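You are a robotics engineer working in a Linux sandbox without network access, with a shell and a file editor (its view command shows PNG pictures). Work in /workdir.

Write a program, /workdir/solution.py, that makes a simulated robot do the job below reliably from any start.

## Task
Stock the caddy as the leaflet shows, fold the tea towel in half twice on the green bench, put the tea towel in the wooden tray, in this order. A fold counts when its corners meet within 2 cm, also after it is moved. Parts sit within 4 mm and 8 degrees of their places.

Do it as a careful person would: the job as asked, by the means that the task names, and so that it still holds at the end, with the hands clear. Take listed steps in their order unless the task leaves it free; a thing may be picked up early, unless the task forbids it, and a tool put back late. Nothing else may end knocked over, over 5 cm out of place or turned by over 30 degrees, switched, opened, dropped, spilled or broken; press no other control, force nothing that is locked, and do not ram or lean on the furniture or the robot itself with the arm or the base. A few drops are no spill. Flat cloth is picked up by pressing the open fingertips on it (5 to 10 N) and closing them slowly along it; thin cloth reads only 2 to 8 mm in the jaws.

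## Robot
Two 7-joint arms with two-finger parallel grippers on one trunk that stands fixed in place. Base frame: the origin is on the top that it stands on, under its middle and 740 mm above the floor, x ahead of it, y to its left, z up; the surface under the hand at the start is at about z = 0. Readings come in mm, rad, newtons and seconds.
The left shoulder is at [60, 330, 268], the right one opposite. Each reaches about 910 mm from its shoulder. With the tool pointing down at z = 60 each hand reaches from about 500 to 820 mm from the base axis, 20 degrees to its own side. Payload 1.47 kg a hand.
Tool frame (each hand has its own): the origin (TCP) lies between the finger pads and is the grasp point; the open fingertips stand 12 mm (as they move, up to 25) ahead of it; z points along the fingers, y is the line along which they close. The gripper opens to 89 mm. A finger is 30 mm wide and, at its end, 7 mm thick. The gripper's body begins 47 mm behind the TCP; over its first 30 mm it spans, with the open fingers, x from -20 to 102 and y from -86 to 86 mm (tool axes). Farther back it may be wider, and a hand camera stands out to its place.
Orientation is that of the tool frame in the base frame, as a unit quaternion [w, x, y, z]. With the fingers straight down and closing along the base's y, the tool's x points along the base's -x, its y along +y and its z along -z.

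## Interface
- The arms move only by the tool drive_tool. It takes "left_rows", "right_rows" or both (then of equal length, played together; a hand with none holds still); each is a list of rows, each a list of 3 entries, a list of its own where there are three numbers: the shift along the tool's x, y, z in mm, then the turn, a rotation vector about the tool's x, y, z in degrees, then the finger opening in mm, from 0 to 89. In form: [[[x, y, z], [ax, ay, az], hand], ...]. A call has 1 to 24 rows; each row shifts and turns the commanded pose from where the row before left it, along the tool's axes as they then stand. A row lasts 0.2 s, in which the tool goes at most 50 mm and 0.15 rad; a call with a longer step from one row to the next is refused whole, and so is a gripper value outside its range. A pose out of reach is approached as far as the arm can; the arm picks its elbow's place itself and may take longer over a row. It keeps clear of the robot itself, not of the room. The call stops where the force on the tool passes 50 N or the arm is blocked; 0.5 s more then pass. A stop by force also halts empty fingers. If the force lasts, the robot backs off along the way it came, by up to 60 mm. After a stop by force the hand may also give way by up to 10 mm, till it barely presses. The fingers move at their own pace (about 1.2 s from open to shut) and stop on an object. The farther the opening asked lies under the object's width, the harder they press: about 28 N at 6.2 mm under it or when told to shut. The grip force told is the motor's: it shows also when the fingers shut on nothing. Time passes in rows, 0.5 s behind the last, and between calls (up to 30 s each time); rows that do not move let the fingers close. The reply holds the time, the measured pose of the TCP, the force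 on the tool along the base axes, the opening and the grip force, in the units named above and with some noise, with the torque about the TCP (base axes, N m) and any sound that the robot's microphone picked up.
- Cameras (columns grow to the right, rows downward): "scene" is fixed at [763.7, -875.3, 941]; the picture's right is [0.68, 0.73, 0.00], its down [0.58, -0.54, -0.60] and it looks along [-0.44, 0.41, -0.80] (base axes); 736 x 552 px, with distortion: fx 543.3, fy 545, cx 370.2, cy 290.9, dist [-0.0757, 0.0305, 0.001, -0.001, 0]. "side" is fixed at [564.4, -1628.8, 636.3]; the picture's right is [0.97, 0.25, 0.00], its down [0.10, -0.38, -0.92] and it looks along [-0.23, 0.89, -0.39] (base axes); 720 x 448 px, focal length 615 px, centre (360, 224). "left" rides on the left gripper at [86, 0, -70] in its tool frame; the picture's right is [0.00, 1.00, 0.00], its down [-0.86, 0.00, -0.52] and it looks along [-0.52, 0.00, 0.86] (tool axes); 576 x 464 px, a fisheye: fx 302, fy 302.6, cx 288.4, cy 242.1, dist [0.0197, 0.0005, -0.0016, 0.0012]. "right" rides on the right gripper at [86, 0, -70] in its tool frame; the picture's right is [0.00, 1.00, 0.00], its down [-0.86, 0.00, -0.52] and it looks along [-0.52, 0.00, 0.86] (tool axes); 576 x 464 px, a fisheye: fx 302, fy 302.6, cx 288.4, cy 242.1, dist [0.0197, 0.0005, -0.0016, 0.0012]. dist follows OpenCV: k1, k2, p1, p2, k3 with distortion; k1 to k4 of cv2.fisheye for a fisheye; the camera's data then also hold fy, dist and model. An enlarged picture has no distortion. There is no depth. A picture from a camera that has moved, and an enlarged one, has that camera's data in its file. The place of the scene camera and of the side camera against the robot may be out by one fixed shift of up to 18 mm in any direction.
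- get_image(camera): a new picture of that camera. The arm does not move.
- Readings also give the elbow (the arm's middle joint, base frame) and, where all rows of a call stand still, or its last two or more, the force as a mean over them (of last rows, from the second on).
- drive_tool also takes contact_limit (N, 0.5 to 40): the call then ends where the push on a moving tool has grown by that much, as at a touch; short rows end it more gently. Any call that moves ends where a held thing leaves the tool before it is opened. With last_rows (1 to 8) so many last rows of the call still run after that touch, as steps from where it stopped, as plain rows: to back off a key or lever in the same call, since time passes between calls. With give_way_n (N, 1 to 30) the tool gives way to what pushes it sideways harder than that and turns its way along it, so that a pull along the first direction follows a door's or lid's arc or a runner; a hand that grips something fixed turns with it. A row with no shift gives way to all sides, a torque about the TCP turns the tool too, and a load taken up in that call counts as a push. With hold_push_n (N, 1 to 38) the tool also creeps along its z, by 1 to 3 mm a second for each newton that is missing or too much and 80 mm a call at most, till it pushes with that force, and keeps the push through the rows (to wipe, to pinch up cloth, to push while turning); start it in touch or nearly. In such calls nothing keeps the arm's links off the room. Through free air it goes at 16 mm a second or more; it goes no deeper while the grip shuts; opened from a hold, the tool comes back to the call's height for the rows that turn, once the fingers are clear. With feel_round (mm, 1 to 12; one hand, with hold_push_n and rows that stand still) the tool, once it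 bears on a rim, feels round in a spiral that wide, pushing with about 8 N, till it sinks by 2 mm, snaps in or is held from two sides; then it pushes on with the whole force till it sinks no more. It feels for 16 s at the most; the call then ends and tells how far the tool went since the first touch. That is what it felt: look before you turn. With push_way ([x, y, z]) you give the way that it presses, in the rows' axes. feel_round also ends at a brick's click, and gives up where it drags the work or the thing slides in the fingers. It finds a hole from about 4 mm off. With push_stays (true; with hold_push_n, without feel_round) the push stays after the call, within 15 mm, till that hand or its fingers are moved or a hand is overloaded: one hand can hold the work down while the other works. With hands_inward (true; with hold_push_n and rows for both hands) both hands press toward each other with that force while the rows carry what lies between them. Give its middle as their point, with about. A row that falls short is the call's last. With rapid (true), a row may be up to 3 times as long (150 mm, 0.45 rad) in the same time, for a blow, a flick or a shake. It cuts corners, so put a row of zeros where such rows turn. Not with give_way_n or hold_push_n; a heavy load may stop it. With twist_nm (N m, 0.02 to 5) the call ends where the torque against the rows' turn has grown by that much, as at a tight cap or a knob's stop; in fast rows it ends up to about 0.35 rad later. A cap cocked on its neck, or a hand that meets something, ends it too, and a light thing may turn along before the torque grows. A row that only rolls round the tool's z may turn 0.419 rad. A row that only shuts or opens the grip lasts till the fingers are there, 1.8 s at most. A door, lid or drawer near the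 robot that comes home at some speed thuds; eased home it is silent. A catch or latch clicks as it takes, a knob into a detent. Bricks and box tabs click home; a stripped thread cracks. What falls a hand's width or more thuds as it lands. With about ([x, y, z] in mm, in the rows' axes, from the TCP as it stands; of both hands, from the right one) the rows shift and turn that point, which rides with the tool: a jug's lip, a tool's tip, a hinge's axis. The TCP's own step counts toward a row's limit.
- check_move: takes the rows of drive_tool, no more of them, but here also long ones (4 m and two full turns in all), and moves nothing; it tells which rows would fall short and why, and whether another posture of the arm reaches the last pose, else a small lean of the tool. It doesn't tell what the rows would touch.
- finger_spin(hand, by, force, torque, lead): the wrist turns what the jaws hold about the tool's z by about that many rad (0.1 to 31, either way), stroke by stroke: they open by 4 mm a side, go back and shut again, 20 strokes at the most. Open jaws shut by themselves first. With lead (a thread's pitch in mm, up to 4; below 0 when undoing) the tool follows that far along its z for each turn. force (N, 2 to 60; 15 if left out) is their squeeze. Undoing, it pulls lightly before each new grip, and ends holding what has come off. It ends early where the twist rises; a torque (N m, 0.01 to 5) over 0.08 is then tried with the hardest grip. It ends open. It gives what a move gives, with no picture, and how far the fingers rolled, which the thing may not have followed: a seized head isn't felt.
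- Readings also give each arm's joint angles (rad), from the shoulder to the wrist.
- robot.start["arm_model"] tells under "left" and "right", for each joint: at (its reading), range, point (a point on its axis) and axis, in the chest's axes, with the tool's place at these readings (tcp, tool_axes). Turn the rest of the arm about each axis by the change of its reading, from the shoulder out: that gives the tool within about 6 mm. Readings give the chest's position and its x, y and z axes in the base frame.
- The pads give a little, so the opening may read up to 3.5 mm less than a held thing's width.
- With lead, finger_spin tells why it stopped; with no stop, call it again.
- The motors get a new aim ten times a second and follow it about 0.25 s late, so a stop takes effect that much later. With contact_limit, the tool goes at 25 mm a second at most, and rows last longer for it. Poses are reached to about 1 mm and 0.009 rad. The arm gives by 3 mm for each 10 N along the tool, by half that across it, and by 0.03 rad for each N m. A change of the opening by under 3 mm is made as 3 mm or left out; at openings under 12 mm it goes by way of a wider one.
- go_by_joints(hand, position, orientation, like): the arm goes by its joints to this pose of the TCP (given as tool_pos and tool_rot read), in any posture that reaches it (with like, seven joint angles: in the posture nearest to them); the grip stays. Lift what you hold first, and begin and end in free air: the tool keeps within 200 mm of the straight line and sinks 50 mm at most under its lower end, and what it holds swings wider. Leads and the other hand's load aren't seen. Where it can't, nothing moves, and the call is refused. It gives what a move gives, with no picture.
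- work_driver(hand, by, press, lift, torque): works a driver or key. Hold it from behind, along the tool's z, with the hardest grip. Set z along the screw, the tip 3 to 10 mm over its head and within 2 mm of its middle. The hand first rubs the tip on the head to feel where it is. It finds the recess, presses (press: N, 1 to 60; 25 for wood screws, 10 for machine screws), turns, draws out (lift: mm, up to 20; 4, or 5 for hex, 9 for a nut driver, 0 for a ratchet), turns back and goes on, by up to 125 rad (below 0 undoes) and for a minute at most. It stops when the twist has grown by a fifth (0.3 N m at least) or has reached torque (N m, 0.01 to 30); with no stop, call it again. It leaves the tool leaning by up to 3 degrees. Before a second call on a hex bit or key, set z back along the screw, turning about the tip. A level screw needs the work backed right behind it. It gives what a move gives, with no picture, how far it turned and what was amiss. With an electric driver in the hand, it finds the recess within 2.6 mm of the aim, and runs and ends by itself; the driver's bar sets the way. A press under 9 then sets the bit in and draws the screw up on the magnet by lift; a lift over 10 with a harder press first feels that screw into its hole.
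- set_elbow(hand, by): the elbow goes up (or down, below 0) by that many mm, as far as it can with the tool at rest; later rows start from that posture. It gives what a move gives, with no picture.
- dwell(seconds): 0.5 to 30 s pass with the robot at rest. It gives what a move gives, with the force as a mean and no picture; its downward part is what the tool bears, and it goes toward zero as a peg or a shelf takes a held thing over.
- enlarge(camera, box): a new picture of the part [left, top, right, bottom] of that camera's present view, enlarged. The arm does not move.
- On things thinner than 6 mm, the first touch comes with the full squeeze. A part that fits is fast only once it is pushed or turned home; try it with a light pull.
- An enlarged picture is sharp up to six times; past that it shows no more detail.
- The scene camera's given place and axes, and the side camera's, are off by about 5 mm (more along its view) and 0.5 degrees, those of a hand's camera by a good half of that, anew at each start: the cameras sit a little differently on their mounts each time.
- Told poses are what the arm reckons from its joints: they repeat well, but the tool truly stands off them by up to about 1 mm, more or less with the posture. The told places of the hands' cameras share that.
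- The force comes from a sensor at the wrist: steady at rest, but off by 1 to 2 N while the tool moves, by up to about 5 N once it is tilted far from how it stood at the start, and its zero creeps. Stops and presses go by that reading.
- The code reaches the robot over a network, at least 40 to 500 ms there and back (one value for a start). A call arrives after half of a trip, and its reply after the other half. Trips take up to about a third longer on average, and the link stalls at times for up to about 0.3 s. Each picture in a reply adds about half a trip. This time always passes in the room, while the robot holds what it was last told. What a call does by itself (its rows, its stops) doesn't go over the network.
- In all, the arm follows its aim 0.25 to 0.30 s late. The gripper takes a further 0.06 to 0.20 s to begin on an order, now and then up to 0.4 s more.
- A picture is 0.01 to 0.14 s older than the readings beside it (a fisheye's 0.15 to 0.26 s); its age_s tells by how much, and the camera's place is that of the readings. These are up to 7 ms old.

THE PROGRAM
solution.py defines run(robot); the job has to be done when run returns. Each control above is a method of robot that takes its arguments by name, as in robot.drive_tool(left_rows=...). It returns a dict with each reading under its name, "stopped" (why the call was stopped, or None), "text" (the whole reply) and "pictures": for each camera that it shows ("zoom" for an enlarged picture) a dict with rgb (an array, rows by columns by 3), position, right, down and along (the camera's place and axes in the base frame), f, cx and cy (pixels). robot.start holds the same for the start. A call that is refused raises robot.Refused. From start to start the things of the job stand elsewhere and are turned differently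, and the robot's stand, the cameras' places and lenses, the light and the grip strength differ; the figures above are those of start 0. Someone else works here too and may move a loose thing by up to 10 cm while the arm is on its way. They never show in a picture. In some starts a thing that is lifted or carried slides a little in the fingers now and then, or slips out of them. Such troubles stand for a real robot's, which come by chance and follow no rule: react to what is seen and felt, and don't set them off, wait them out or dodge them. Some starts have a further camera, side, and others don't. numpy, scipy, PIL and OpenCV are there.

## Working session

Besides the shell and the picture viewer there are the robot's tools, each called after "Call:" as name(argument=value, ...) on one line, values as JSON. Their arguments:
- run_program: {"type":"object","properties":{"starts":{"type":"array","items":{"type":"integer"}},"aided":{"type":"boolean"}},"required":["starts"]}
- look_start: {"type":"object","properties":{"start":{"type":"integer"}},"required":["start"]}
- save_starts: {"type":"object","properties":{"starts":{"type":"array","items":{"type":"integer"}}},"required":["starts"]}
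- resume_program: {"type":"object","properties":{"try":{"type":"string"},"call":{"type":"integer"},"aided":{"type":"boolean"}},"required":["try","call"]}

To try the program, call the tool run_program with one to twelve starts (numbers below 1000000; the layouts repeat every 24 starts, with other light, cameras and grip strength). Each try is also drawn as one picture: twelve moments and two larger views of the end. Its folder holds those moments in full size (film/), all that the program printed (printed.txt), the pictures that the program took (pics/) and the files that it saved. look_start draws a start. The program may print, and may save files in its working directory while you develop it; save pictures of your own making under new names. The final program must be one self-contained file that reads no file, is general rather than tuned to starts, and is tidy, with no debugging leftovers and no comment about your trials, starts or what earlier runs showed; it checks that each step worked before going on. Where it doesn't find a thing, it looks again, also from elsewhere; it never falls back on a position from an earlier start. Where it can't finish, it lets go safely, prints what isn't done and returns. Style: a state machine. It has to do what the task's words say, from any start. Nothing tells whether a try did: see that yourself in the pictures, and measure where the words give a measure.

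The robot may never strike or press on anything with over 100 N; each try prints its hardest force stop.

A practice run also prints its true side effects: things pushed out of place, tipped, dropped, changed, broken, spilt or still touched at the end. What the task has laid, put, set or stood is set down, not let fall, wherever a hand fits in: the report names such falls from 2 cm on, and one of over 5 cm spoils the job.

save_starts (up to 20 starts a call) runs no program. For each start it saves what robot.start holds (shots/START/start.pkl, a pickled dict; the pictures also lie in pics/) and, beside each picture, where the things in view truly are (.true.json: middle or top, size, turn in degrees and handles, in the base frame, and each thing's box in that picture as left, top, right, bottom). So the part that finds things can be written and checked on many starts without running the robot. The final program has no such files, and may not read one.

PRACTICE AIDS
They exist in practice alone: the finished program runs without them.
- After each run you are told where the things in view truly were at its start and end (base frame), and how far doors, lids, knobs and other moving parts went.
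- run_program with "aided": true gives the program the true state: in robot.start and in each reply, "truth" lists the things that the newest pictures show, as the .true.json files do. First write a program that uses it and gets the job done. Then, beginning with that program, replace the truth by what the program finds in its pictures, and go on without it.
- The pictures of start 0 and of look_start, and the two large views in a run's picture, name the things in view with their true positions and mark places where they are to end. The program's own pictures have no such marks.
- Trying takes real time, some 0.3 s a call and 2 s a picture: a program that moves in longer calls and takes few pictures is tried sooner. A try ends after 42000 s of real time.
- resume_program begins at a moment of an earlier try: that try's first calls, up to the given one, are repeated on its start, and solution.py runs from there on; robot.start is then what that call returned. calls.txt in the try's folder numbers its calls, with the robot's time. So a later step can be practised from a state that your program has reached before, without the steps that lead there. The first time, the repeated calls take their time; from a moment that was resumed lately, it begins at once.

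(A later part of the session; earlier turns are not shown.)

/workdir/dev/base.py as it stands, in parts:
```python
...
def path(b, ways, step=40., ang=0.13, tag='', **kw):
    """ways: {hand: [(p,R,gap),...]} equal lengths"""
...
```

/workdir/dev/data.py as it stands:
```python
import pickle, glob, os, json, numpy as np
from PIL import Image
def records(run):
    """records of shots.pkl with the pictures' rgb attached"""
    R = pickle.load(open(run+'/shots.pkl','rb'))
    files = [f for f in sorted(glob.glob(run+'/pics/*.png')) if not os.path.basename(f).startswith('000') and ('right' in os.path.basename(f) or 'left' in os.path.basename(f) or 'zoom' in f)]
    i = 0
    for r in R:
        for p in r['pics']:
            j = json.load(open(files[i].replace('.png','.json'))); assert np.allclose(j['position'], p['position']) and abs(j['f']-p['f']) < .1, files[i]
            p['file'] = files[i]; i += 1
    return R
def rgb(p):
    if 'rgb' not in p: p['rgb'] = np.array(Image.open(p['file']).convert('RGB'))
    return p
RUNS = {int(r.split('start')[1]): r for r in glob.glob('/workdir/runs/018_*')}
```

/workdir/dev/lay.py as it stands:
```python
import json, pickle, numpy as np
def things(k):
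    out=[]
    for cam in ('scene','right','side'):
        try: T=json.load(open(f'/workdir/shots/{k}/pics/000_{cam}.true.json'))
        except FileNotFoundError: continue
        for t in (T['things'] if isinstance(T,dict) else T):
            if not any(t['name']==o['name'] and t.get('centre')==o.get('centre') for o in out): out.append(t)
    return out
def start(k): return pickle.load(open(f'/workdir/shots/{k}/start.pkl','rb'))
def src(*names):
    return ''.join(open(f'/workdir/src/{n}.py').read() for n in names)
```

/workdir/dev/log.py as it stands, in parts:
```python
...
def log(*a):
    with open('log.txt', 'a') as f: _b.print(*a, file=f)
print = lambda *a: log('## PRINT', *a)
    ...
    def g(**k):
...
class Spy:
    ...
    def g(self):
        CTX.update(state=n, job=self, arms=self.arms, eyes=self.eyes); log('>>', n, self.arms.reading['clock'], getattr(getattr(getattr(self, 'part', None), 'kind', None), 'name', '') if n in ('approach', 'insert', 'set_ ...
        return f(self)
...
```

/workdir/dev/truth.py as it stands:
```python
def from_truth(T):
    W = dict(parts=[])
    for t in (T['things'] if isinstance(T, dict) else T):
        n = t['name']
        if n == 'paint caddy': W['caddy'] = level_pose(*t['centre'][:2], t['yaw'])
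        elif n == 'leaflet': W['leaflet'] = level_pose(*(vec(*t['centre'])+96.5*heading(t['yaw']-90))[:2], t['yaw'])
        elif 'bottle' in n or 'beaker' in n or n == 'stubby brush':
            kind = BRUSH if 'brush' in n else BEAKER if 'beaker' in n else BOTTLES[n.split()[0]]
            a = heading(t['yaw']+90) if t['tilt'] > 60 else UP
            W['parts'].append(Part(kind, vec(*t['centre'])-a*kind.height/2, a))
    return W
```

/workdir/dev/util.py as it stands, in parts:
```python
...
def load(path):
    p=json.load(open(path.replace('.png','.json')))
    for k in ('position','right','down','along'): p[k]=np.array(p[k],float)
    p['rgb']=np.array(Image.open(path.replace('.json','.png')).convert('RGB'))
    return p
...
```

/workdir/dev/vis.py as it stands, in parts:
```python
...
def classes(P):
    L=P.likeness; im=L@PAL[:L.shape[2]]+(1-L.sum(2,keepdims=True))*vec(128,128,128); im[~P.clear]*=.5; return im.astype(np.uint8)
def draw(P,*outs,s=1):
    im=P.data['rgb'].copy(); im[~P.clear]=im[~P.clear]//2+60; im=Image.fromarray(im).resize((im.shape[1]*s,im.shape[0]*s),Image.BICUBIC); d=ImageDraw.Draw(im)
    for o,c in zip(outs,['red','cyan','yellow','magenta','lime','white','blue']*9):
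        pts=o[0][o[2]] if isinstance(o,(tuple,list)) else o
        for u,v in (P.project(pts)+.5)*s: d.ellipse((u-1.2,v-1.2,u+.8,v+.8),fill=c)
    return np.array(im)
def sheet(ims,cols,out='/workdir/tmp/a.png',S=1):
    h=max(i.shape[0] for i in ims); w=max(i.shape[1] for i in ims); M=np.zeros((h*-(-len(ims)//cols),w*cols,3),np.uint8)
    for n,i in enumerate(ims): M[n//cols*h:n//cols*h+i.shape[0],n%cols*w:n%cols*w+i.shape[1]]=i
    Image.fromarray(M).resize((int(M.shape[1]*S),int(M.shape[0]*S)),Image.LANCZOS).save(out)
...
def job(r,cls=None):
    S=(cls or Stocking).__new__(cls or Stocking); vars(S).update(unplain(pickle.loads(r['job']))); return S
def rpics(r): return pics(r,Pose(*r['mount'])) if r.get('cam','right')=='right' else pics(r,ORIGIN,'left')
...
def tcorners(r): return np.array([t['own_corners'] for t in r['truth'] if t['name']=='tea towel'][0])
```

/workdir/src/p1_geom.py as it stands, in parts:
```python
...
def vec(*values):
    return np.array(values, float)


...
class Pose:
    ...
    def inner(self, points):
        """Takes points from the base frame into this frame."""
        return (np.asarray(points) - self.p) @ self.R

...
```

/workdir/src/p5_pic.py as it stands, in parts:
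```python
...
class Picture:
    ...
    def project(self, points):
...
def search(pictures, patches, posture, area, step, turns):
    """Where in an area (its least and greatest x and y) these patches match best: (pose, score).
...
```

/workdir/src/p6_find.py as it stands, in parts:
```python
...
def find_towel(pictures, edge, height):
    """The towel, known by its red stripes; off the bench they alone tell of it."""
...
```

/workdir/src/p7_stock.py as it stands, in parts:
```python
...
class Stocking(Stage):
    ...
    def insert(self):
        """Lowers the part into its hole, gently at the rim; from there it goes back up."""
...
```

View /workdir/runs/028_start105/film.png

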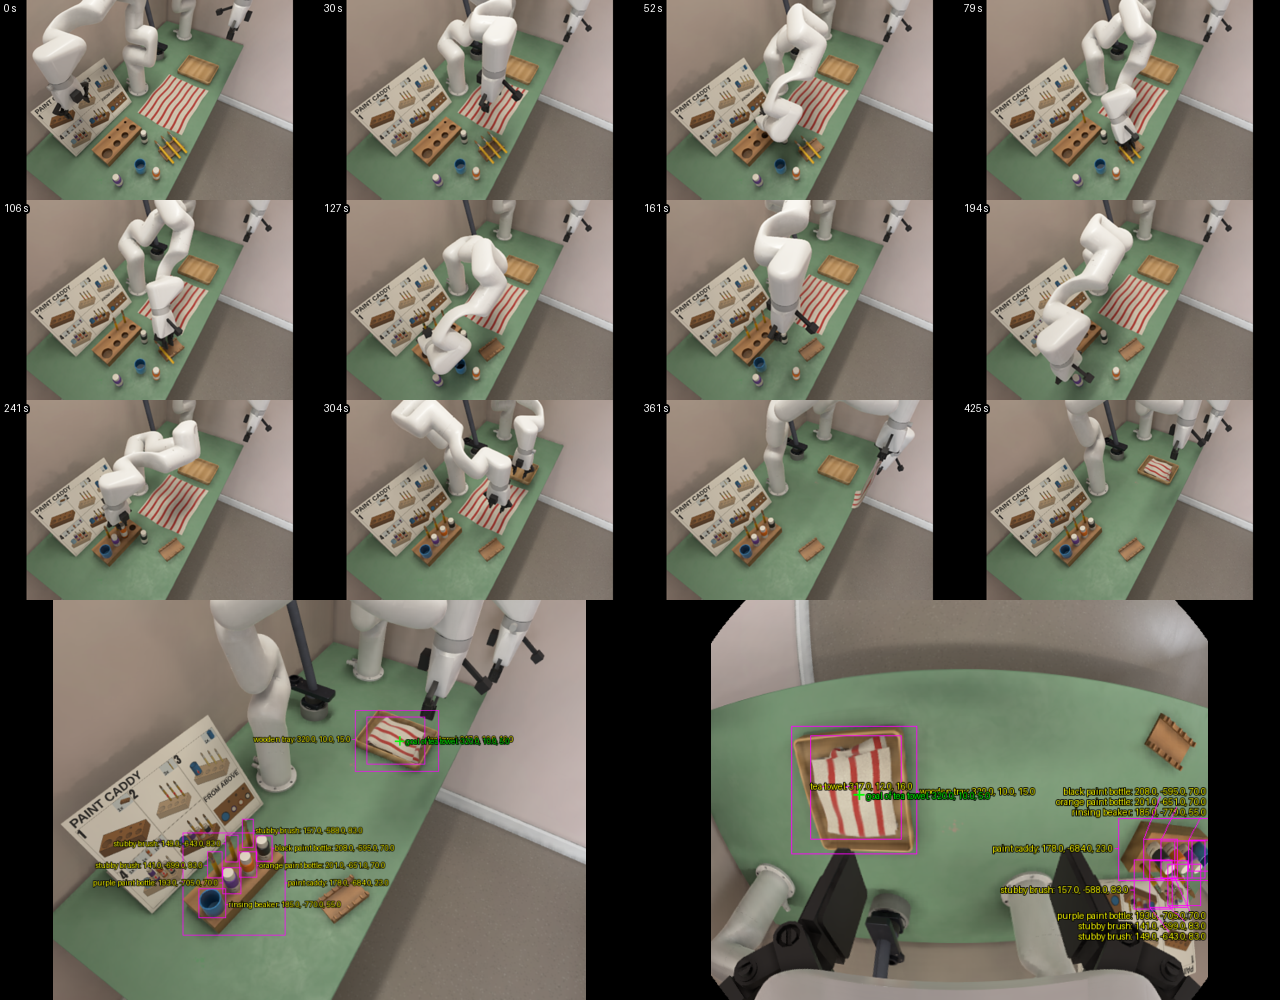

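```bash
cd /workdir; cat > tmp/j1.py <<'E'
import sys,re,ast,glob
for f in sorted(glob.glob('/workdir/runs/02[58]_*/log.txt'))+sorted(glob.glob('/workdir/runs/0[3-9]*_*/log.txt')):
    st='';c=None;out=[];g=''
    for l in open(f):
        if l.startswith('>>'): st=l.split()[1]
        m=re.search(r' r n\d+ (\[.*?\]) F.*? g(\S+)\(',l)
        if m: g=m.group(2); h=ast.literal_eval(m.group(1))
        if 'TOWEL' in l: c=ast.literal_eval(re.search(r'\[\[.*?\]\]',l).group()); mx=re.search(r'max (\d+)',l).group(1)
        if 'JUT' in l:
            if st=='take_strip': out.append('A%s(%d)'%(l.split()[1],c[0][0]))
            else: out.append('%s[%d,%d %d,%d]'%(l.split()[1],c[2][0],c[2][2],c[3][0],c[3][2]))
        if l.startswith('>> lift_out'): out.append('| bench '+mx)
        if l.startswith('>> lay_in'): out.append('g'+g+' hang '+mx)
    print(f.split('/')[3].replace('start',''),*out,'end',mx)
E
python3 tmp/j1.py
```

```text
025_0 A28.5(546) 42.7[535,-55 529,-56] 37.7[533,-42 528,-42] 37.7[533,-42 527,-42] 38.7[536,-40 529,-41] 37.6[541,-28 537,-30] 31.6[537,-23 534,-25] 31.6[537,-23 534,-25] 31.6[538,-23 535,-24] 31.6[538,-22 536,-24] 27.5[541,-9 540,-11] 27.5[541,-9 540,-10] 20.5[537,-4 536,-5] | bench 14 g4.5 hang 17 end 12
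025_1 A21.9(543) 41.9[537,-48 533,-47] 34.9[531,-43 526,-43] 35.9[532,-42 527,-42] 37.9[533,-42 528,-42] 37.9[540,-32 537,-32] 36.9[541,-27 537,-28] 31.9[537,-24 535,-24] 32.9[537,-23 535,-24] 30.9[538,-23 536,-23] 29.9[542,-12 539,-13] 26.9[541,-8 539,-10] | bench 12 g4.5 hang 21 end 11
025_10 A29.2(545) 45.2[537,-46 534,-45] 40.2[531,-42 526,-42] 42.2[536,-40 528,-40] 41.2[540,-28 537,-29] 36.2[537,-23 535,-24] 36.2[537,-23 536,-23] 33.2[541,-11 539,-12] 32.2[541,-9 539,-10] 32.2[541,-9 539,-10] 24.2[536,-4 534,-5] | bench 12 g4.4 hang 19 end 11
025_3 A32.5(547) 47.6[539,-48 535,-47] 41.6[533,-42 525,-42] 43.6[536,-41 528,-42] 40.5[541,-28 537,-29] 36.5[539,-22 536,-23] 36.5[538,-22 536,-22] 31.5[541,-10 539,-10] 30.5[540,-7 538,-8] 29.4[540,-7 538,-8] 22.4[535,-3 533,-3] | bench 11 g4.4 hang 16 end 9
025_5 A28.5(547) 39.5[531,-57 527,-57] 43.5[537,-44 534,-44] 34.5[531,-42 527,-42] 38.5[533,-41 529,-41] 39.5[541,-29 539,-30] 32.5[537,-24 532,-26] 32.5[536,-24 534,-25] 31.5[536,-24 535,-25] 33.5[538,-23 536,-23] 32.5[541,-16 539,-17] 29.5[541,-9 539,-10] 25.5[539,-6 537,-6] | bench 11 g4.4 hang 16 end 9
025_6 A29.8(547) 44.0[539,-50 534,-50] 41.0[536,-44 533,-44] 36.9[535,-41 528,-41] 36.9[538,-39 530,-40] 36.9[541,-27 538,-28] 30.9[536,-24 533,-25] 30.9[537,-23 533,-26] 30.9[537,-23 536,-23] 31.9[539,-20 537,-21] 30.8[541,-14 539,-16] 26.8[541,-8 539,-9] | bench 14 g4.3 hang 20 end 12
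025_7 A28.5(546) 44.5[537,-45 532,-44] 42.5[536,-42 529,-42] 42.5[542,-30 538,-30] 39.5[541,-27 537,-28] 35.5[538,-23 536,-22] 34.5[540,-19 538,-19] 30.5[541,-8 539,-9] 30.5[541,-8 539,-9] 21.5[536,-3 533,-4] | bench 12 g4.4 hang 18 end 9
025_8 A27.5(546) 38.6[533,-42 529,-42] 36.6[531,-42 526,-43] 37.6[533,-42 527,-42] 37.6[534,-42 528,-41] 36.6[539,-29 536,-30] 31.6[538,-22 536,-23] 30.6[538,-22 536,-23] 31.6[538,-22 537,-22] 29.5[541,-12 539,-12] 28.5[541,-11 539,-12] 19.5[536,-4 534,-5] | bench 15 g4.0 hang 20 end 13
028_100 A28.5(545) 43.4[538,-39 530,-38] 39.4[540,-28 536,-28] 38.4[540,-27 535,-27] 37.4[539,-23 537,-22] 33.4[542,-11 539,-10] 31.4[542,-8 538,-8] 26.5[538,-5 534,-5] | bench 13 g4.3 hang 19 end 10
028_101 A23.8(545) 46.0[542,-44 533,-43] 40.0[536,-42 528,-40] 40.0[540,-34 534,-33] 38.0[541,-29 536,-28] 38.0[540,-28 535,-28] 32.9[539,-22 537,-21] 30.9[542,-13 539,-12] 29.9[542,-11 539,-11] 23.9[539,-5 535,-6] | bench 12 g4.4 hang 18 end 10
028_102 A30.1(546) 46.1[539,-45 534,-45] 42.1[536,-41 529,-42] 43.1[541,-34 534,-35] 39.1[541,-27 537,-28] 36.1[538,-23 535,-24] 35.1[540,-17 538,-18] 32.1[541,-12 540,-13] 30.1[541,-8 539,-9] 23.0[537,-4 535,-5] | bench 11 g4.3 hang 17 end 9
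028_103 A25.6(547) 38.7[534,-44 531,-43] 35.7[533,-42 528,-41] 37.7[535,-41 528,-41] 35.6[541,-28 537,-28] 32.6[540,-27 537,-28] 32.6[539,-26 536,-26] 30.6[537,-24 535,-25] 31.6[538,-23 536,-22] 29.6[541,-16 538,-16] 26.6[541,-10 539,-11] | bench 11 g4.3 hang 21 end 10
028_104 A28.8(546) 43.7[535,-45 533,-43] 40.7[537,-40 530,-40] 39.7[540,-33 536,-33] 39.7[540,-28 536,-28] 35.7[537,-24 535,-24] 33.7[540,-19 538,-19] 35.7[541,-17 539,-17] 29.7[540,-7 538,-8] 25.8[538,-5 536,-5] | bench 13 g4.3 hang 17 end 12
028_105 A21.1(545) 26.1[528,-42 524,-42] | bench 42 g4.0 hang 187 end 177
028_106 A31.3(547) 39.3[533,-44 528,-42] 42.3[534,-43 529,-41] 38.3[541,-29 535,-28] 39.3[541,-28 534,-28] 37.3[540,-23 537,-21] 33.3[542,-9 538,-9] 32.3[542,-9 538,-9] 29.3[540,-7 536,-6] 24.3[538,-4 533,-3] | bench 14 g4.3 hang 16 end 13
028_107 A27.9(545) 40.8[535,-42 530,-41] 40.8[534,-41 528,-41] 39.8[539,-28 535,-28] 39.8[539,-27 535,-27] 35.8[538,-22 536,-22] 32.8[541,-10 539,-10] 31.8[541,-9 538,-9] 29.8[540,-8 537,-8] 22.9[536,-2 533,-3] | bench 10 g4.3 hang 26 end 9
028_108 A30.9(546) 42.8[541,-44 533,-45] 36.8[533,-42 525,-42] 37.8[536,-41 526,-42] 39.9[543,-31 532,-34] 37.9[542,-26 536,-29] 32.9[538,-23 531,-26] 32.9[538,-23 532,-26] 31.9[539,-22 534,-24] 31.9[539,-19 536,-21] 25.9[540,-8 538,-10] | bench 15 g4.4 hang 15 end 14
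028_109 A31.3(546) 43.2[540,-44 534,-45] 36.2[536,-41 529,-42] 36.2[536,-41 529,-42] 38.2[538,-39 531,-41] 36.3[543,-27 538,-29] 34.3[540,-25 535,-27] 31.3[538,-23 535,-25] 31.3[538,-23 535,-24] 32.3[538,-22 536,-23] 27.3[541,-9 540,-10] 26.3[541,-8 539,-9] | bench 10 g4.5 hang 13 end 9
028_110 A26.2(547) 42.2[539,-43 534,-43] 38.2[535,-41 528,-42] 40.2[538,-39 530,-40] 37.2[542,-28 538,-30] 34.2[540,-26 537,-27] 30.2[538,-22 535,-24] 31.2[538,-22 535,-24] 30.2[539,-20 537,-21] 27.2[541,-11 540,-12] 24.2[540,-8 539,-9] | bench 14 g4.4 hang 19 end 13
028_111 A24.9(546) 38.8[540,-39 532,-36] 38.8[541,-30 536,-29] 35.8[540,-29 535,-28] 32.8[539,-24 536,-22] 33.8[540,-23 537,-20] 32.8[542,-18 538,-16] 28.9[542,-12 538,-10] 24.9[541,-7 536,-6] | bench 14 g4.3 hang 20 end 13
```

```bash
cd /workdir; cat src/p5_pic.py | sed -n 1,120p; grep -n "def \|^class " src/p6_find.py
```

```text
# ------------------------------------------------------------------------------------ pictures

# Logarithms of red over green, blue over green and brightness, counted from the bench's green:
# their means and their spreads.
COLOURS = {
    "green": ((0.0, 0.0, -0.1), (0.06, 0.06, 0.6)),
    "white": ((0.24, 0.14, 0.2), (0.08, 0.11, 0.45)),
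    "black": ((0.15, 0.05, -1.1), (0.14, 0.16, 0.4)),
    "wood": ((0.51, -0.18, 0.15), (0.09, 0.12, 0.35)),
    "dark wood": ((0.55, -0.19, -0.9), (0.12, 0.14, 0.5)),
    "yellow": ((0.41, -0.85, 0.3), (0.10, 0.35, 0.4)),
    "orange": ((0.88, -0.70, 0.3), (0.18, 0.35, 0.5)),
    "red": ((1.0, 0.13, 0.2), (0.25, 0.12, 0.5)),
    "purple": ((0.58, 0.79, -0.1), (0.18, 0.25, 0.6)),
    "blue": ((-0.4, 0.42, -0.1), (0.24, 0.16, 0.7))}


class Picture:
    """A picture and its camera; mount is the camera's true pose within its told one."""

    def __init__(self, data, mount=ORIGIN, covers=()):
        self.data, self.covers = data, covers
        self.rgb = cv2.GaussianBlur(data["rgb"].astype(np.float32), (0, 0), 0.6)
        told = Pose(vec(*data["position"]), np.column_stack([data["right"], data["down"], data["along"]]))
        self.camera = Pose(told.outer(mount.p), told.R @ mount.R)
        self.focal, self.centre = vec(data["f"], data.get("fy", data["f"])), vec(data["cx"], data["cy"])

    def without(self, covers):
        """The same picture, but for what these clouds of points cover."""
        other = copy.copy(self)
        other.likeness, other.covers = self.likeness, [*self.covers, *covers]
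        vars(other).pop("clear", None)
        return other

    def project(self, points):
        x, y, z = np.moveaxis(self.camera.inner(points), -1, 0)
        model, k = self.data.get("model"), self.data.get("dist")
        if model == "fisheye":
            radius = np.maximum(np.hypot(x, y), 1e-9)
            angle = np.minimum(np.arctan2(radius, z), 1.5)
            scale = angle * np.polyval([*k[::-1], 1], angle ** 2) / radius
            x, y = x * scale, y * scale
        else:
            x, y = x / np.maximum(z, 1), y / np.maximum(z, 1)
            if model:
                square = np.minimum(x * x + y * y, 2)
                scale = np.polyval([k[4], k[1], k[0], 1], square)
                x, y = (x * scale + 2 * k[2] * x * y + k[3] * (square + 2 * x * x),
                        y * scale + k[2] * (square + 2 * y * y) + 2 * k[3] * x * y)
        return np.stack([x, y], -1) * self.focal + self.centre

    def cells(self, points):
        """The row and the column at which points show, or of the border where they lie outside."""
        pixels = np.clip(self.project(points) + 0.5, 0, vec(*self.rgb.shape[1::-1]) - 1).astype(int)
        return pixels[..., 1], pixels[..., 0]

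    @cached_property
    def clear(self):
        """Where the picture shows the room: not its border, its dark corners or what covers it."""
        mask = np.zeros(self.rgb.shape[:2], np.uint8)
        mask[3:-3, 3:-3] = 1
        if self.data.get("model") == "fisheye":
            rows, columns = np.indices(mask.shape)
            mask[np.hypot(columns - self.centre[0], rows - self.centre[1]) > 1.05 * self.focal[0]] = 0
        for points in self.covers:
            cv2.fillConvexPoly(mask, cv2.convexHull(self.project(points).clip(-9e3, 9e3).astype(np.int32)), 0)
        return mask.astype(bool)

    @cached_property
    def likeness(self):
        """For each pixel and each of the COLOURS, how sure it is to have that colour."""
        red, green, blue = np.moveaxis(np.log(self.rgb + 8), -1, 0)
        traits = np.dstack([red - green, blue - green, np.maximum(red, np.maximum(green, blue))])
        bench = traits[(traits[..., 0] < -0.1) & (traits[..., 1] < -0.1) & (green > 4)]
        traits -= np.median(bench, 0) if len(bench) > 2000 else (-0.19, -0.26, 5.0)
        odds = np.dstack([(1 + (((traits - mean) / spread) ** 2).sum(2) / 8) ** -6 for mean, spread in COLOURS.values()])
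        return (odds / (odds.sum(2, keepdims=True) + 2e-3)).astype(np.float32)

    def shows(self, colours, cells=(slice(None), slice(None))):
        """How sure these cells, or all, are to have one of the colours."""
        return sum(self.likeness[(*cells, list(COLOURS).index(colour))] for colour in colours)

    def edges(self, points, tangents, reach):
        """The picture's edges within reach (mm) of these points.

        Gives a pixel on each edge, the edge's normal in the picture, and whether there is one.
        """
        pixels = self.project(points)
        along = unit(self.project(points + 0.2 * tangents) - pixels + 1e-9)
        normals = along[:, ::-1] * (1, -1)
        span = np.maximum(reach * self.focal[0] / np.linalg.norm(points - self.camera.p, axis=1), 1.5)
        offsets = np.arange(-int(span.max()) - 4, int(span.max()) + 5.0)
        lines = pixels[:, None] + offsets[:, None] * normals[:, None]
        profiles = np.mean([cv2.remap(self.rgb, (lines + shift * along[:, None]).astype(np.float32), None,
                                      cv2.INTER_LINEAR, borderMode=cv2.BORDER_REPLICATE) for shift in (-2, 0, 2)], 0)
        slopes = np.linalg.norm(ndimage.gaussian_filter1d(profiles, 0.9, axis=1, order=1), axis=2)
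        before, at, after = slopes[:, :-2], slopes[:, 1:-1], slopes[:, 2:]
        places = offsets[1:-1] + 0.5 * (after - before) / np.maximum(2 * at - before - after, 1e-6)
        strength = at / (profiles.mean((1, 2))[:, None] + 40)
        peaks = (at >= before) & (at > after) & (strength > 0.025) & (np.abs(places) < span[:, None])
        merit = peaks * np.minimum(strength, 0.2) ** 0.5 * np.exp(-np.minimum((places / span[:, None]) ** 2, 9))
        best = np.take_along_axis(places * peaks, merit.argmax(1)[:, None], 1)
        return pixels + best * normals, normals, peaks.any(1)


def fit_edges(pictures, outline, spreads, reaches):
    """Fits values, which start at zero, so that an outline lies on the pictures' edges.

    outline(values, picture) gives points, their tangents and which of them face the camera.
    Returns the values and the share of the outline that lies on edges.
    """
    spreads = np.asarray(spreads, float)
    values, support = np.zeros(len(spreads)), 0.0
    for reach in reaches:
        errors, slopes, slack, expected = [np.zeros(0)], [np.zeros((0, len(values)))], [np.zeros(0)], 1
        for picture in pictures:
            points, tangents, facing = outline(values, picture)
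            used = np.flatnonzero(facing & picture.clear[picture.cells(points)])
            if not len(used):
                continue
10:def joined(pieces):
16:def straight(start, end, count, facing=True):
20:def polygon(corners, count):
24:def nudged(pose, values):
29:def agreement(pictures, patches, pose):
33:def caddy_patches(*groups_of_holes):
40:def caddy_outline(caddy, eye, holes):
53:def fit_caddy(pictures, caddy, free_holes, reaches):
61:def find_empty_caddy(pictures):
67:def find_shifted_caddy(pictures, known, free_holes):
73:def calibrate(pictures, rough):
75:    def fit_from(caddy):
76:        def outline(values, picture):
88:def part_outline(part, eye):
115:def fit_part(pictures, part, reaches, spreads, axes=ORIGIN.R):
117:    def moved(values):
126:def part_patches(kind):
140:def refit(pictures, part, reaches):
147:def fit_close_up(view, zoom, part):
155:def find_part(pictures, kind, caddy):
168:def fit_load(pictures, tool, load):
174:    def best(starts, play):
179:    def likeliest(swings):
192:def on_plan(points):
197:def leaflet_patches():
198:    def ring(hole, radius):
208:def leaflet_outline(leaflet):
213:def fit_leaflet(pictures, leaflet, reaches):
220:def find_leaflet(pictures):
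225:def read_plan(picture, leaflet):
236:def chart(pictures, height, *colour_sets):
246:def grown(mask, distance):
250:def shrunk(mask, distance):
254:def largest(mask):
259:def find_front_edge(pictures):
274:def rectangle_round(points):
281:def find_tray(pictures, edge):
291:def find_towel(pictures, edge, height):
```

```bash
cd /workdir; sed -n 232,300p src/p6_find.py; cat dev/vis.py; grep -n "left\|JUT" runs/028_start105/log.txt | tail -8; ls runs/028_start105/pics | grep left.png
```

```text
                    for order in itertools.permutations(BOTTLES))
    return [BOTTLES[colour] for colour in orders[-1][1]] if orders[-1][0] > orders[-2][0] + 0.15 else None


def chart(pictures, height, *colour_sets):
    """The middle of the bench from above, in cells: their points, and which show each set of colours."""
    xs, ys = [np.arange(low, high, CELL) for low, high in zip(*MIDDLE)]
    points = at_height(grid(xs, ys), height).reshape(len(xs), len(ys), 3)
    views = [(picture, picture.cells(points)) for picture in pictures]
    count = np.maximum(sum(picture.clear[cells] for picture, cells in views), 1)
    return points, *[sum(picture.shows(colours, cells) * picture.clear[cells] for picture, cells in views) > count / 2
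                     for colours in colour_sets]


def grown(mask, distance):
    return ndimage.distance_transform_edt(~mask) * CELL <= distance


def shrunk(mask, distance):
    return ~grown(~mask, distance)


def largest(mask):
    labels, _ = ndimage.label(mask)
    return mask & (labels == np.bincount(labels[mask], minlength=1).argmax())


def find_front_edge(pictures):
    """A frame on the bench's front edge, with x pointing off the bench; None if it doesn't show."""
    points, green = chart(pictures, 0, ("green",))
    bench = largest(green)
    last = len(bench) - 1 - bench[::-1].argmax(0)
    rim = points[last, np.arange(len(last))][bench.any(0) & (last < len(bench) - 1)]
    if len(rim) < 100:
        return None
    slope, x = stats.siegelslopes(rim[:, 0], rim[:, 1])
    ends = at_height([(x + slope * y, y) for y in rim[[0, -1], 1]], 0)
    (shift, turn), support = fit_edges(pictures, lambda values, _: joined(
        [straight(*nudged(ORIGIN, (values[0], 0, 0, 0, 0, values[1])).outer(ends), 80)]), (4, 1), (5, 3, 2))
    return level_pose(x + shift, 0, turn - np.degrees(slope)) if support > GOOD_FIT else None


def rectangle_round(points):
    """The frame and the size of the least rectangle round these points, the longer side first."""
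    middle, size, angle = cv2.minAreaRect(points[:, :2].astype(np.float32))
    angle = (angle + 90 * (size[1] > size[0]) + 45) % 180 - 45
    return level_pose(*middle, angle), vec(max(size), min(size))


def find_tray(pictures, edge):
    """The tray's frame, with x along its longer side; None unless all its sides show."""
    points, wood = chart(pictures, 0.75 * TRAY_TOP, WOOD)
    wood = shrunk(wood & (edge.inner(points)[..., 0] < -5), 1)
    if not wood.any():
        return None
    pose, size = rectangle_round(points[wood & largest(grown(wood, 4))])
    return pose if (np.abs(size - TRAY_SIZE - 5) < 18).all() else None


def find_towel(pictures, edge, height):
    """The towel, known by its red stripes; off the bench they alone tell of it."""
    points, red, pale = chart(pictures, height, ("red",), ("white", "red"))
    stripes = grown(shrunk(red, 1), 1)
    if stripes.sum() * CELL ** 2 < 1000:
        return None
    striped, on_bench = largest(shrunk(grown(stripes, 30), 30)), edge.inner(points)[..., 0] < -5
    cloth = points[largest(ndimage.binary_fill_holes(striped | pale & grown(striped, 28) & on_bench))]
    return Cloth(cloth, *rectangle_round(cloth))
import sys, time; sys.path.insert(0,'/workdir/dev')
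from lay import *; from data import *
exec(''.join(open(f).read() for f in sorted(glob.glob('/workdir/src/p[0-8]*.py')))); exec(open('/workdir/dev/truth.py').read())
from PIL import ImageDraw
def tool(r,h='right'):
    w,x,y,z=r['reading'][h+'_tool_rot']; return Pose(vec(*r['reading'][h+'_tool_pos']),Rotation.from_quat([x,y,z,w]).as_matrix())
def pics(r,mount=ORIGIN,h='right'):
    return [Picture(rgb(p),mount,hand_covers(tool(r,h),r['reading'][h+'_finger_gap'])) for p in r['pics']]
PAL=np.array([(0,160,0),(255,255,255),(20,20,20),(200,140,80),(110,60,20),(255,230,0),(255,120,0),(220,0,40),(150,0,220),(0,130,255)],float)
def classes(P):
    L=P.likeness; im=L@PAL[:L.shape[2]]+(1-L.sum(2,keepdims=True))*vec(128,128,128); im[~P.clear]*=.5; return im.astype(np.uint8)
def draw(P,*outs,s=1):
    im=P.data['rgb'].copy(); im[~P.clear]=im[~P.clear]//2+60; im=Image.fromarray(im).resize((im.shape[1]*s,im.shape[0]*s),Image.BICUBIC); d=ImageDraw.Draw(im)
    for o,c in zip(outs,['red','cyan','yellow','magenta','lime','white','blue']*9):
        pts=o[0][o[2]] if isinstance(o,(tuple,list)) else o
        for u,v in (P.project(pts)+.5)*s: d.ellipse((u-1.2,v-1.2,u+.8,v+.8),fill=c)
    return np.array(im)
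def sheet(ims,cols,out='/workdir/tmp/a.png',S=1):
    h=max(i.shape[0] for i in ims); w=max(i.shape[1] for i in ims); M=np.zeros((h*-(-len(ims)//cols),w*cols,3),np.uint8)
    for n,i in enumerate(ims): M[n//cols*h:n//cols*h+i.shape[0],n%cols*w:n%cols*w+i.shape[1]]=i
    Image.fromarray(M).resize((int(M.shape[1]*S),int(M.shape[0]*S)),Image.LANCZOS).save(out)
CAL=pickle.load(open('/workdir/tmp/cal.pkl','rb')) if os.path.exists('/workdir/tmp/cal.pkl') else {}
def mount(k): return Pose(*CAL[k][2:])
def kind_of(n): return BRUSH if n=='brush' else BEAKER if n=='beaker' else BOTTLES[n.split()[0]]
def unplain(x):
    if isinstance(x,tuple) and x and isinstance(x[0],str):
        if x[0]=='Pose': return Pose(x[1],x[2])
        if x[0]=='Part': return Part(kind_of(x[1]),x[2],x[3])
        if x[0]=='Cloth': return Cloth(Pose(x[1],x[2]),x[3])
        if x[0]=='Hole': return HOLES[x[1]]
        if x[0]=='Kind': return kind_of(x[1])
    if isinstance(x,dict): return {unplain(k):unplain(v) for k,v in x.items()}
    if isinstance(x,list): return [unplain(v) for v in x]
    return x
def job(r,cls=None):
    S=(cls or Stocking).__new__(cls or Stocking); vars(S).update(unplain(pickle.loads(r['job']))); return S
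def rpics(r): return pics(r,Pose(*r['mount'])) if r.get('cam','right')=='right' else pics(r,ORIGIN,'left')
np.set_printoptions(suppress=True,precision=2,linewidth=200)
def ortho(P,x0,x1,y0,y1,z=0,s=2.0,marks=()):
    """top view: up = +x, left = +y"""
    xs=np.arange(x1,x0,-1/s); ys=np.arange(y1,y0,-1/s); pts=at_height(grid(xs,ys),z).reshape(len(xs),len(ys),3)
    im=cv2.remap(P.data['rgb'],P.project(pts).astype(np.float32),None,cv2.INTER_CUBIC)
    for m,c in zip(marks,[(0,0,255),(0,255,255),(255,0,255),(255,255,0),(0,0,0)]):
        for p in np.atleast_2d(m):
            p=np.r_[p,z][:3]; c0=P.camera.p; q=c0+(p-c0)*(c0[2]-z)/(c0[2]-p[2]); cv2.circle(im,(int((y1-q[1])*s),int((x1-q[0])*s)),1 if len(np.atleast_2d(m))>8 else 2,c,-1)
    return im
def tcorners(r): return np.array([t['own_corners'] for t in r['truth'] if t['name']=='tea towel'][0])
338:   pic 42 get_image left
340:      JUT 21.1
358:   pic 44 get_image left
361:      JUT 26.1
000_left.png
230_left.png
241_left.png
```

```bash
cd /workdir; cat > tmp/j2.py <<'E'
import sys; sys.path.insert(0,'/workdir/dev')
from vis import *
ims=[]
for k,idx in ((105,(0,1)),(104,(0,2)),(101,(0,2))):
    R=[r for r in pickle.load(open(f'/workdir/runs/028_start{k}/shots.pkl','rb')) if r['cam']=='left']
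    for i in idx:
        r=R[i]; P=rpics(r)[0]; J=job(r,Folding); T=find_towel([P],J.edge,2)
        u,v=P.project(vec(530,-170,0)).astype(int)
        a=draw(P,T.points[::7],tcorners(r),s=3); b=draw(P,s=3); cl=np.array(Image.fromarray(classes(P)).resize((a.shape[1],a.shape[0])))
        ims.append(np.hstack([x[max(0,3*v-210):3*v+210,max(0,3*u-150):3*u+150] for x in (b,cl)]))
sheet(ims,2)
E
grep -n "def rgb" -A6 dev/data.py; python3 tmp/j2.py
```

```text
13:def rgb(p):
14-    if 'rgb' not in p: p['rgb'] = np.array(Image.open(p['file']).convert('RGB'))
15-    return p
16-RUNS = {int(r.split('start')[1]): r for r in glob.glob('/workdir/runs/018_*')}Traceback (most recent call last):
  File "/workdir/tmp/j2.py", line 7, in <module>
    r=R[i]; P=rpics(r)[0]; J=job(r,Folding); T=find_towel([P],J.edge,2)
              ~~~~~^^^
  File "/workdir/dev/vis.py", line 37, in rpics
    def rpics(r): return pics(r,Pose(*r['mount'])) if r.get('cam','right')=='right' else pics(r,ORIGIN,'left')
                                                                                         ~~~~^^^^^^^^^^^^^^^^^
  File "/workdir/dev/vis.py", line 8, in pics
    return [Picture(rgb(p),mount,hand_covers(tool(r,h),r['reading'][h+'_finger_gap'])) for p in r['pics']]
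                    ~~~^^^
  File "/workdir/dev/data.py", line 14, in rgb
    if 'rgb' not in p: p['rgb'] = np.array(Image.open(p['file']).convert('RGB'))
                                                      ~^^^^^^^^
KeyError: 'file'
```

View /workdir/tmp/a.png

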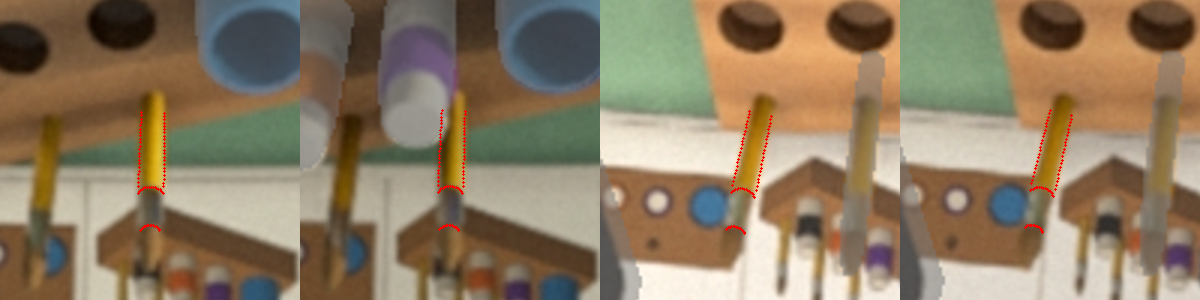

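```bash
cd /workdir; sed -n 1,12p dev/data.py; sed -i "s#pickle.load(open(f'/workdir/runs/028_start{k}/shots.pkl','rb'))#records(f'/workdir/runs/028_start{k}')#" tmp/j2.py; python3 tmp/j2.py
```

```text
import pickle, glob, os, json, numpy as np
from PIL import Image
def records(run):
    """records of shots.pkl with the pictures' rgb attached"""
    R = pickle.load(open(run+'/shots.pkl','rb'))
    files = [f for f in sorted(glob.glob(run+'/pics/*.png')) if not os.path.basename(f).startswith('000') and ('right' in os.path.basename(f) or 'left' in os.path.basename(f) or 'zoom' in f)]
    i = 0
    for r in R:
        for p in r['pics']:
            j = json.load(open(files[i].replace('.png','.json'))); assert np.allclose(j['position'], p['position']) and abs(j['f']-p['f']) < .1, files[i]
            p['file'] = files[i]; i += 1
    return R
```

View /workdir/tmp/a.png

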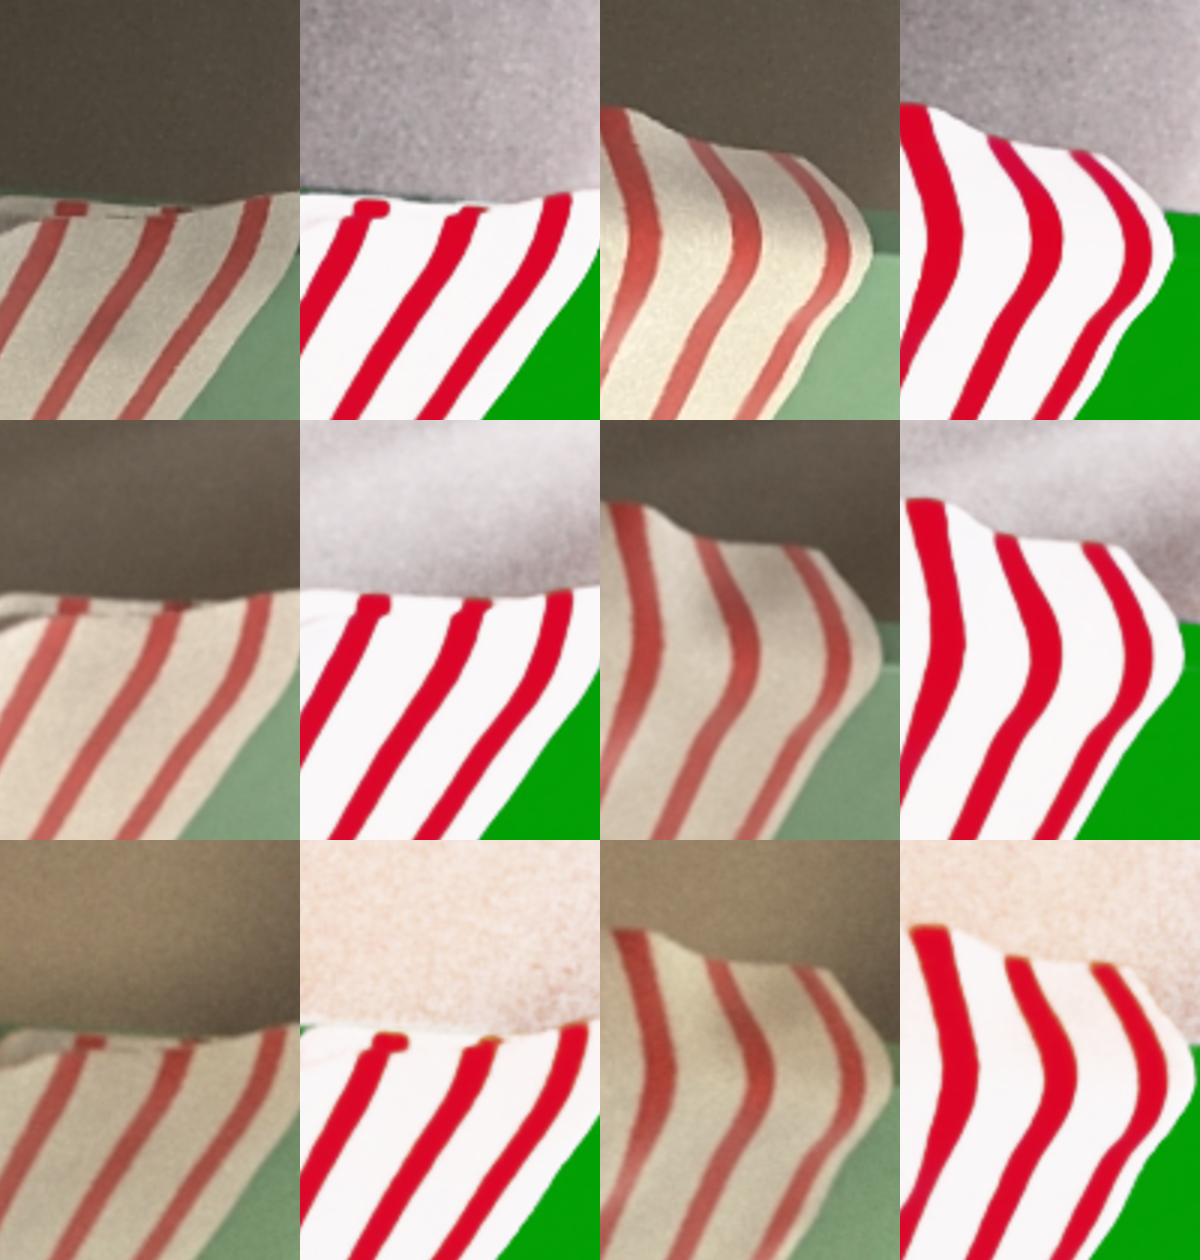

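```bash
cd /workdir; cat > tmp/j3.py <<'E'
import sys; sys.path.insert(0,'/workdir/dev')
from vis import *
D=[]
for run in sorted(glob.glob('/workdir/runs/02[58]_*')):
    for r in records(run):
        if r['cam']!='left': continue
        P=rpics(r)[0]; J=job(r,Folding); T=find_towel([P],J.edge,2)
        D.append((run.split('/')[-1],r['tag'],J.line,J.edge,T.points,P.camera.p,tcorners(r)))
pickle.dump([(a,b,(c.p,c.R),(d.p,d.R),*e) for a,b,c,d,*e in D],open('/workdir/tmp/jut.pkl','wb'))
E
python3 tmp/j3.py; cat > tmp/j4.py <<'E'
import sys; sys.path.insert(0,'/workdir/dev')
from vis import *
import collections
D=pickle.load(open('/workdir/tmp/jut.pkl','rb')); B=collections.defaultdict(list)
for run,tag,line,edge,pts,cam,c in D:
    line=Pose(*line); q=line.inner(pts); e=q[(q@(1,-.5,0)).argmax()]
    side=q[(-20<q[:,0])&(q[:,0]<-5),1].min()
    t=c[:2].mean(0) if tag=='take_strip' else c[2:].mean(0)
    key=(tag[:4],min(8,int(-t[2]//5)) if tag!='take_strip' else 0)
    B[key].append((e[0],e[1],side,e[1]-side,t[0]))
    if '105' in run: print(run,tag,e,side,line.inner(cam),edge[0])
for k in sorted(B):
    a=np.array(B[k]); print(k,len(a),'x %.0f..%.0f  dy %.0f..%.0f (%.1f+-%.1f) side %.0f..%.0f tx %.0f..%.0f'%(a[:,0].min(),a[:,0].max(),a[:,3].min(),a[:,3].max(),a[:,3].mean(),a[:,3].std(),a[:,2].min(),a[:,2].max(),a[:,4].min(),a[:,4].max()))
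E
python3 tmp/j4.py
```

```text
028_start105 take_strip [ 21.07 -41.03   2.  ] -71.99502272747111 [140.09 182.15 178.9 ] [518.72   0.     0.  ]
028_start105 turn_strip [ 26.09 -13.03   2.  ] -61.98806088535812 [139.99 182.65 178.8 ] [518.72   0.     0.  ]
('take', 0) 20 x 21..32  dy 31..39 (34.6+-2.6) side -89..-57 tx 541..546
('turn', 0) 8 x 20..24  dy 21..28 (23.7+-2.3) side -72..-50 tx 534..536
('turn', 1) 27 x 24..33  dy 26..37 (30.1+-2.8) side -78..-51 tx 536..540
('turn', 2) 14 x 27..33  dy 28..39 (34.6+-3.0) side -79..-51 tx 540..540
('turn', 3) 8 x 30..36  dy 39..45 (41.1+-1.9) side -71..-59 tx 539..540
('turn', 4) 42 x 30..37  dy 40..50 (44.4+-2.5) side -78..-50 tx 534..538
('turn', 5) 29 x 32..41  dy 43..59 (50.8+-3.4) side -79..-52 tx 534..540
('turn', 6) 6 x 38..43  dy 52..60 (55.2+-2.5) side -79..-61 tx 537..540
('turn', 7) 4 x 37..43  dy 55..62 (59.7+-3.0) side -71..-65 tx 534..536
('turn', 8) 50 x 26..48  dy 49..68 (61.4+-3.6) side -78..-51 tx 526..538
```

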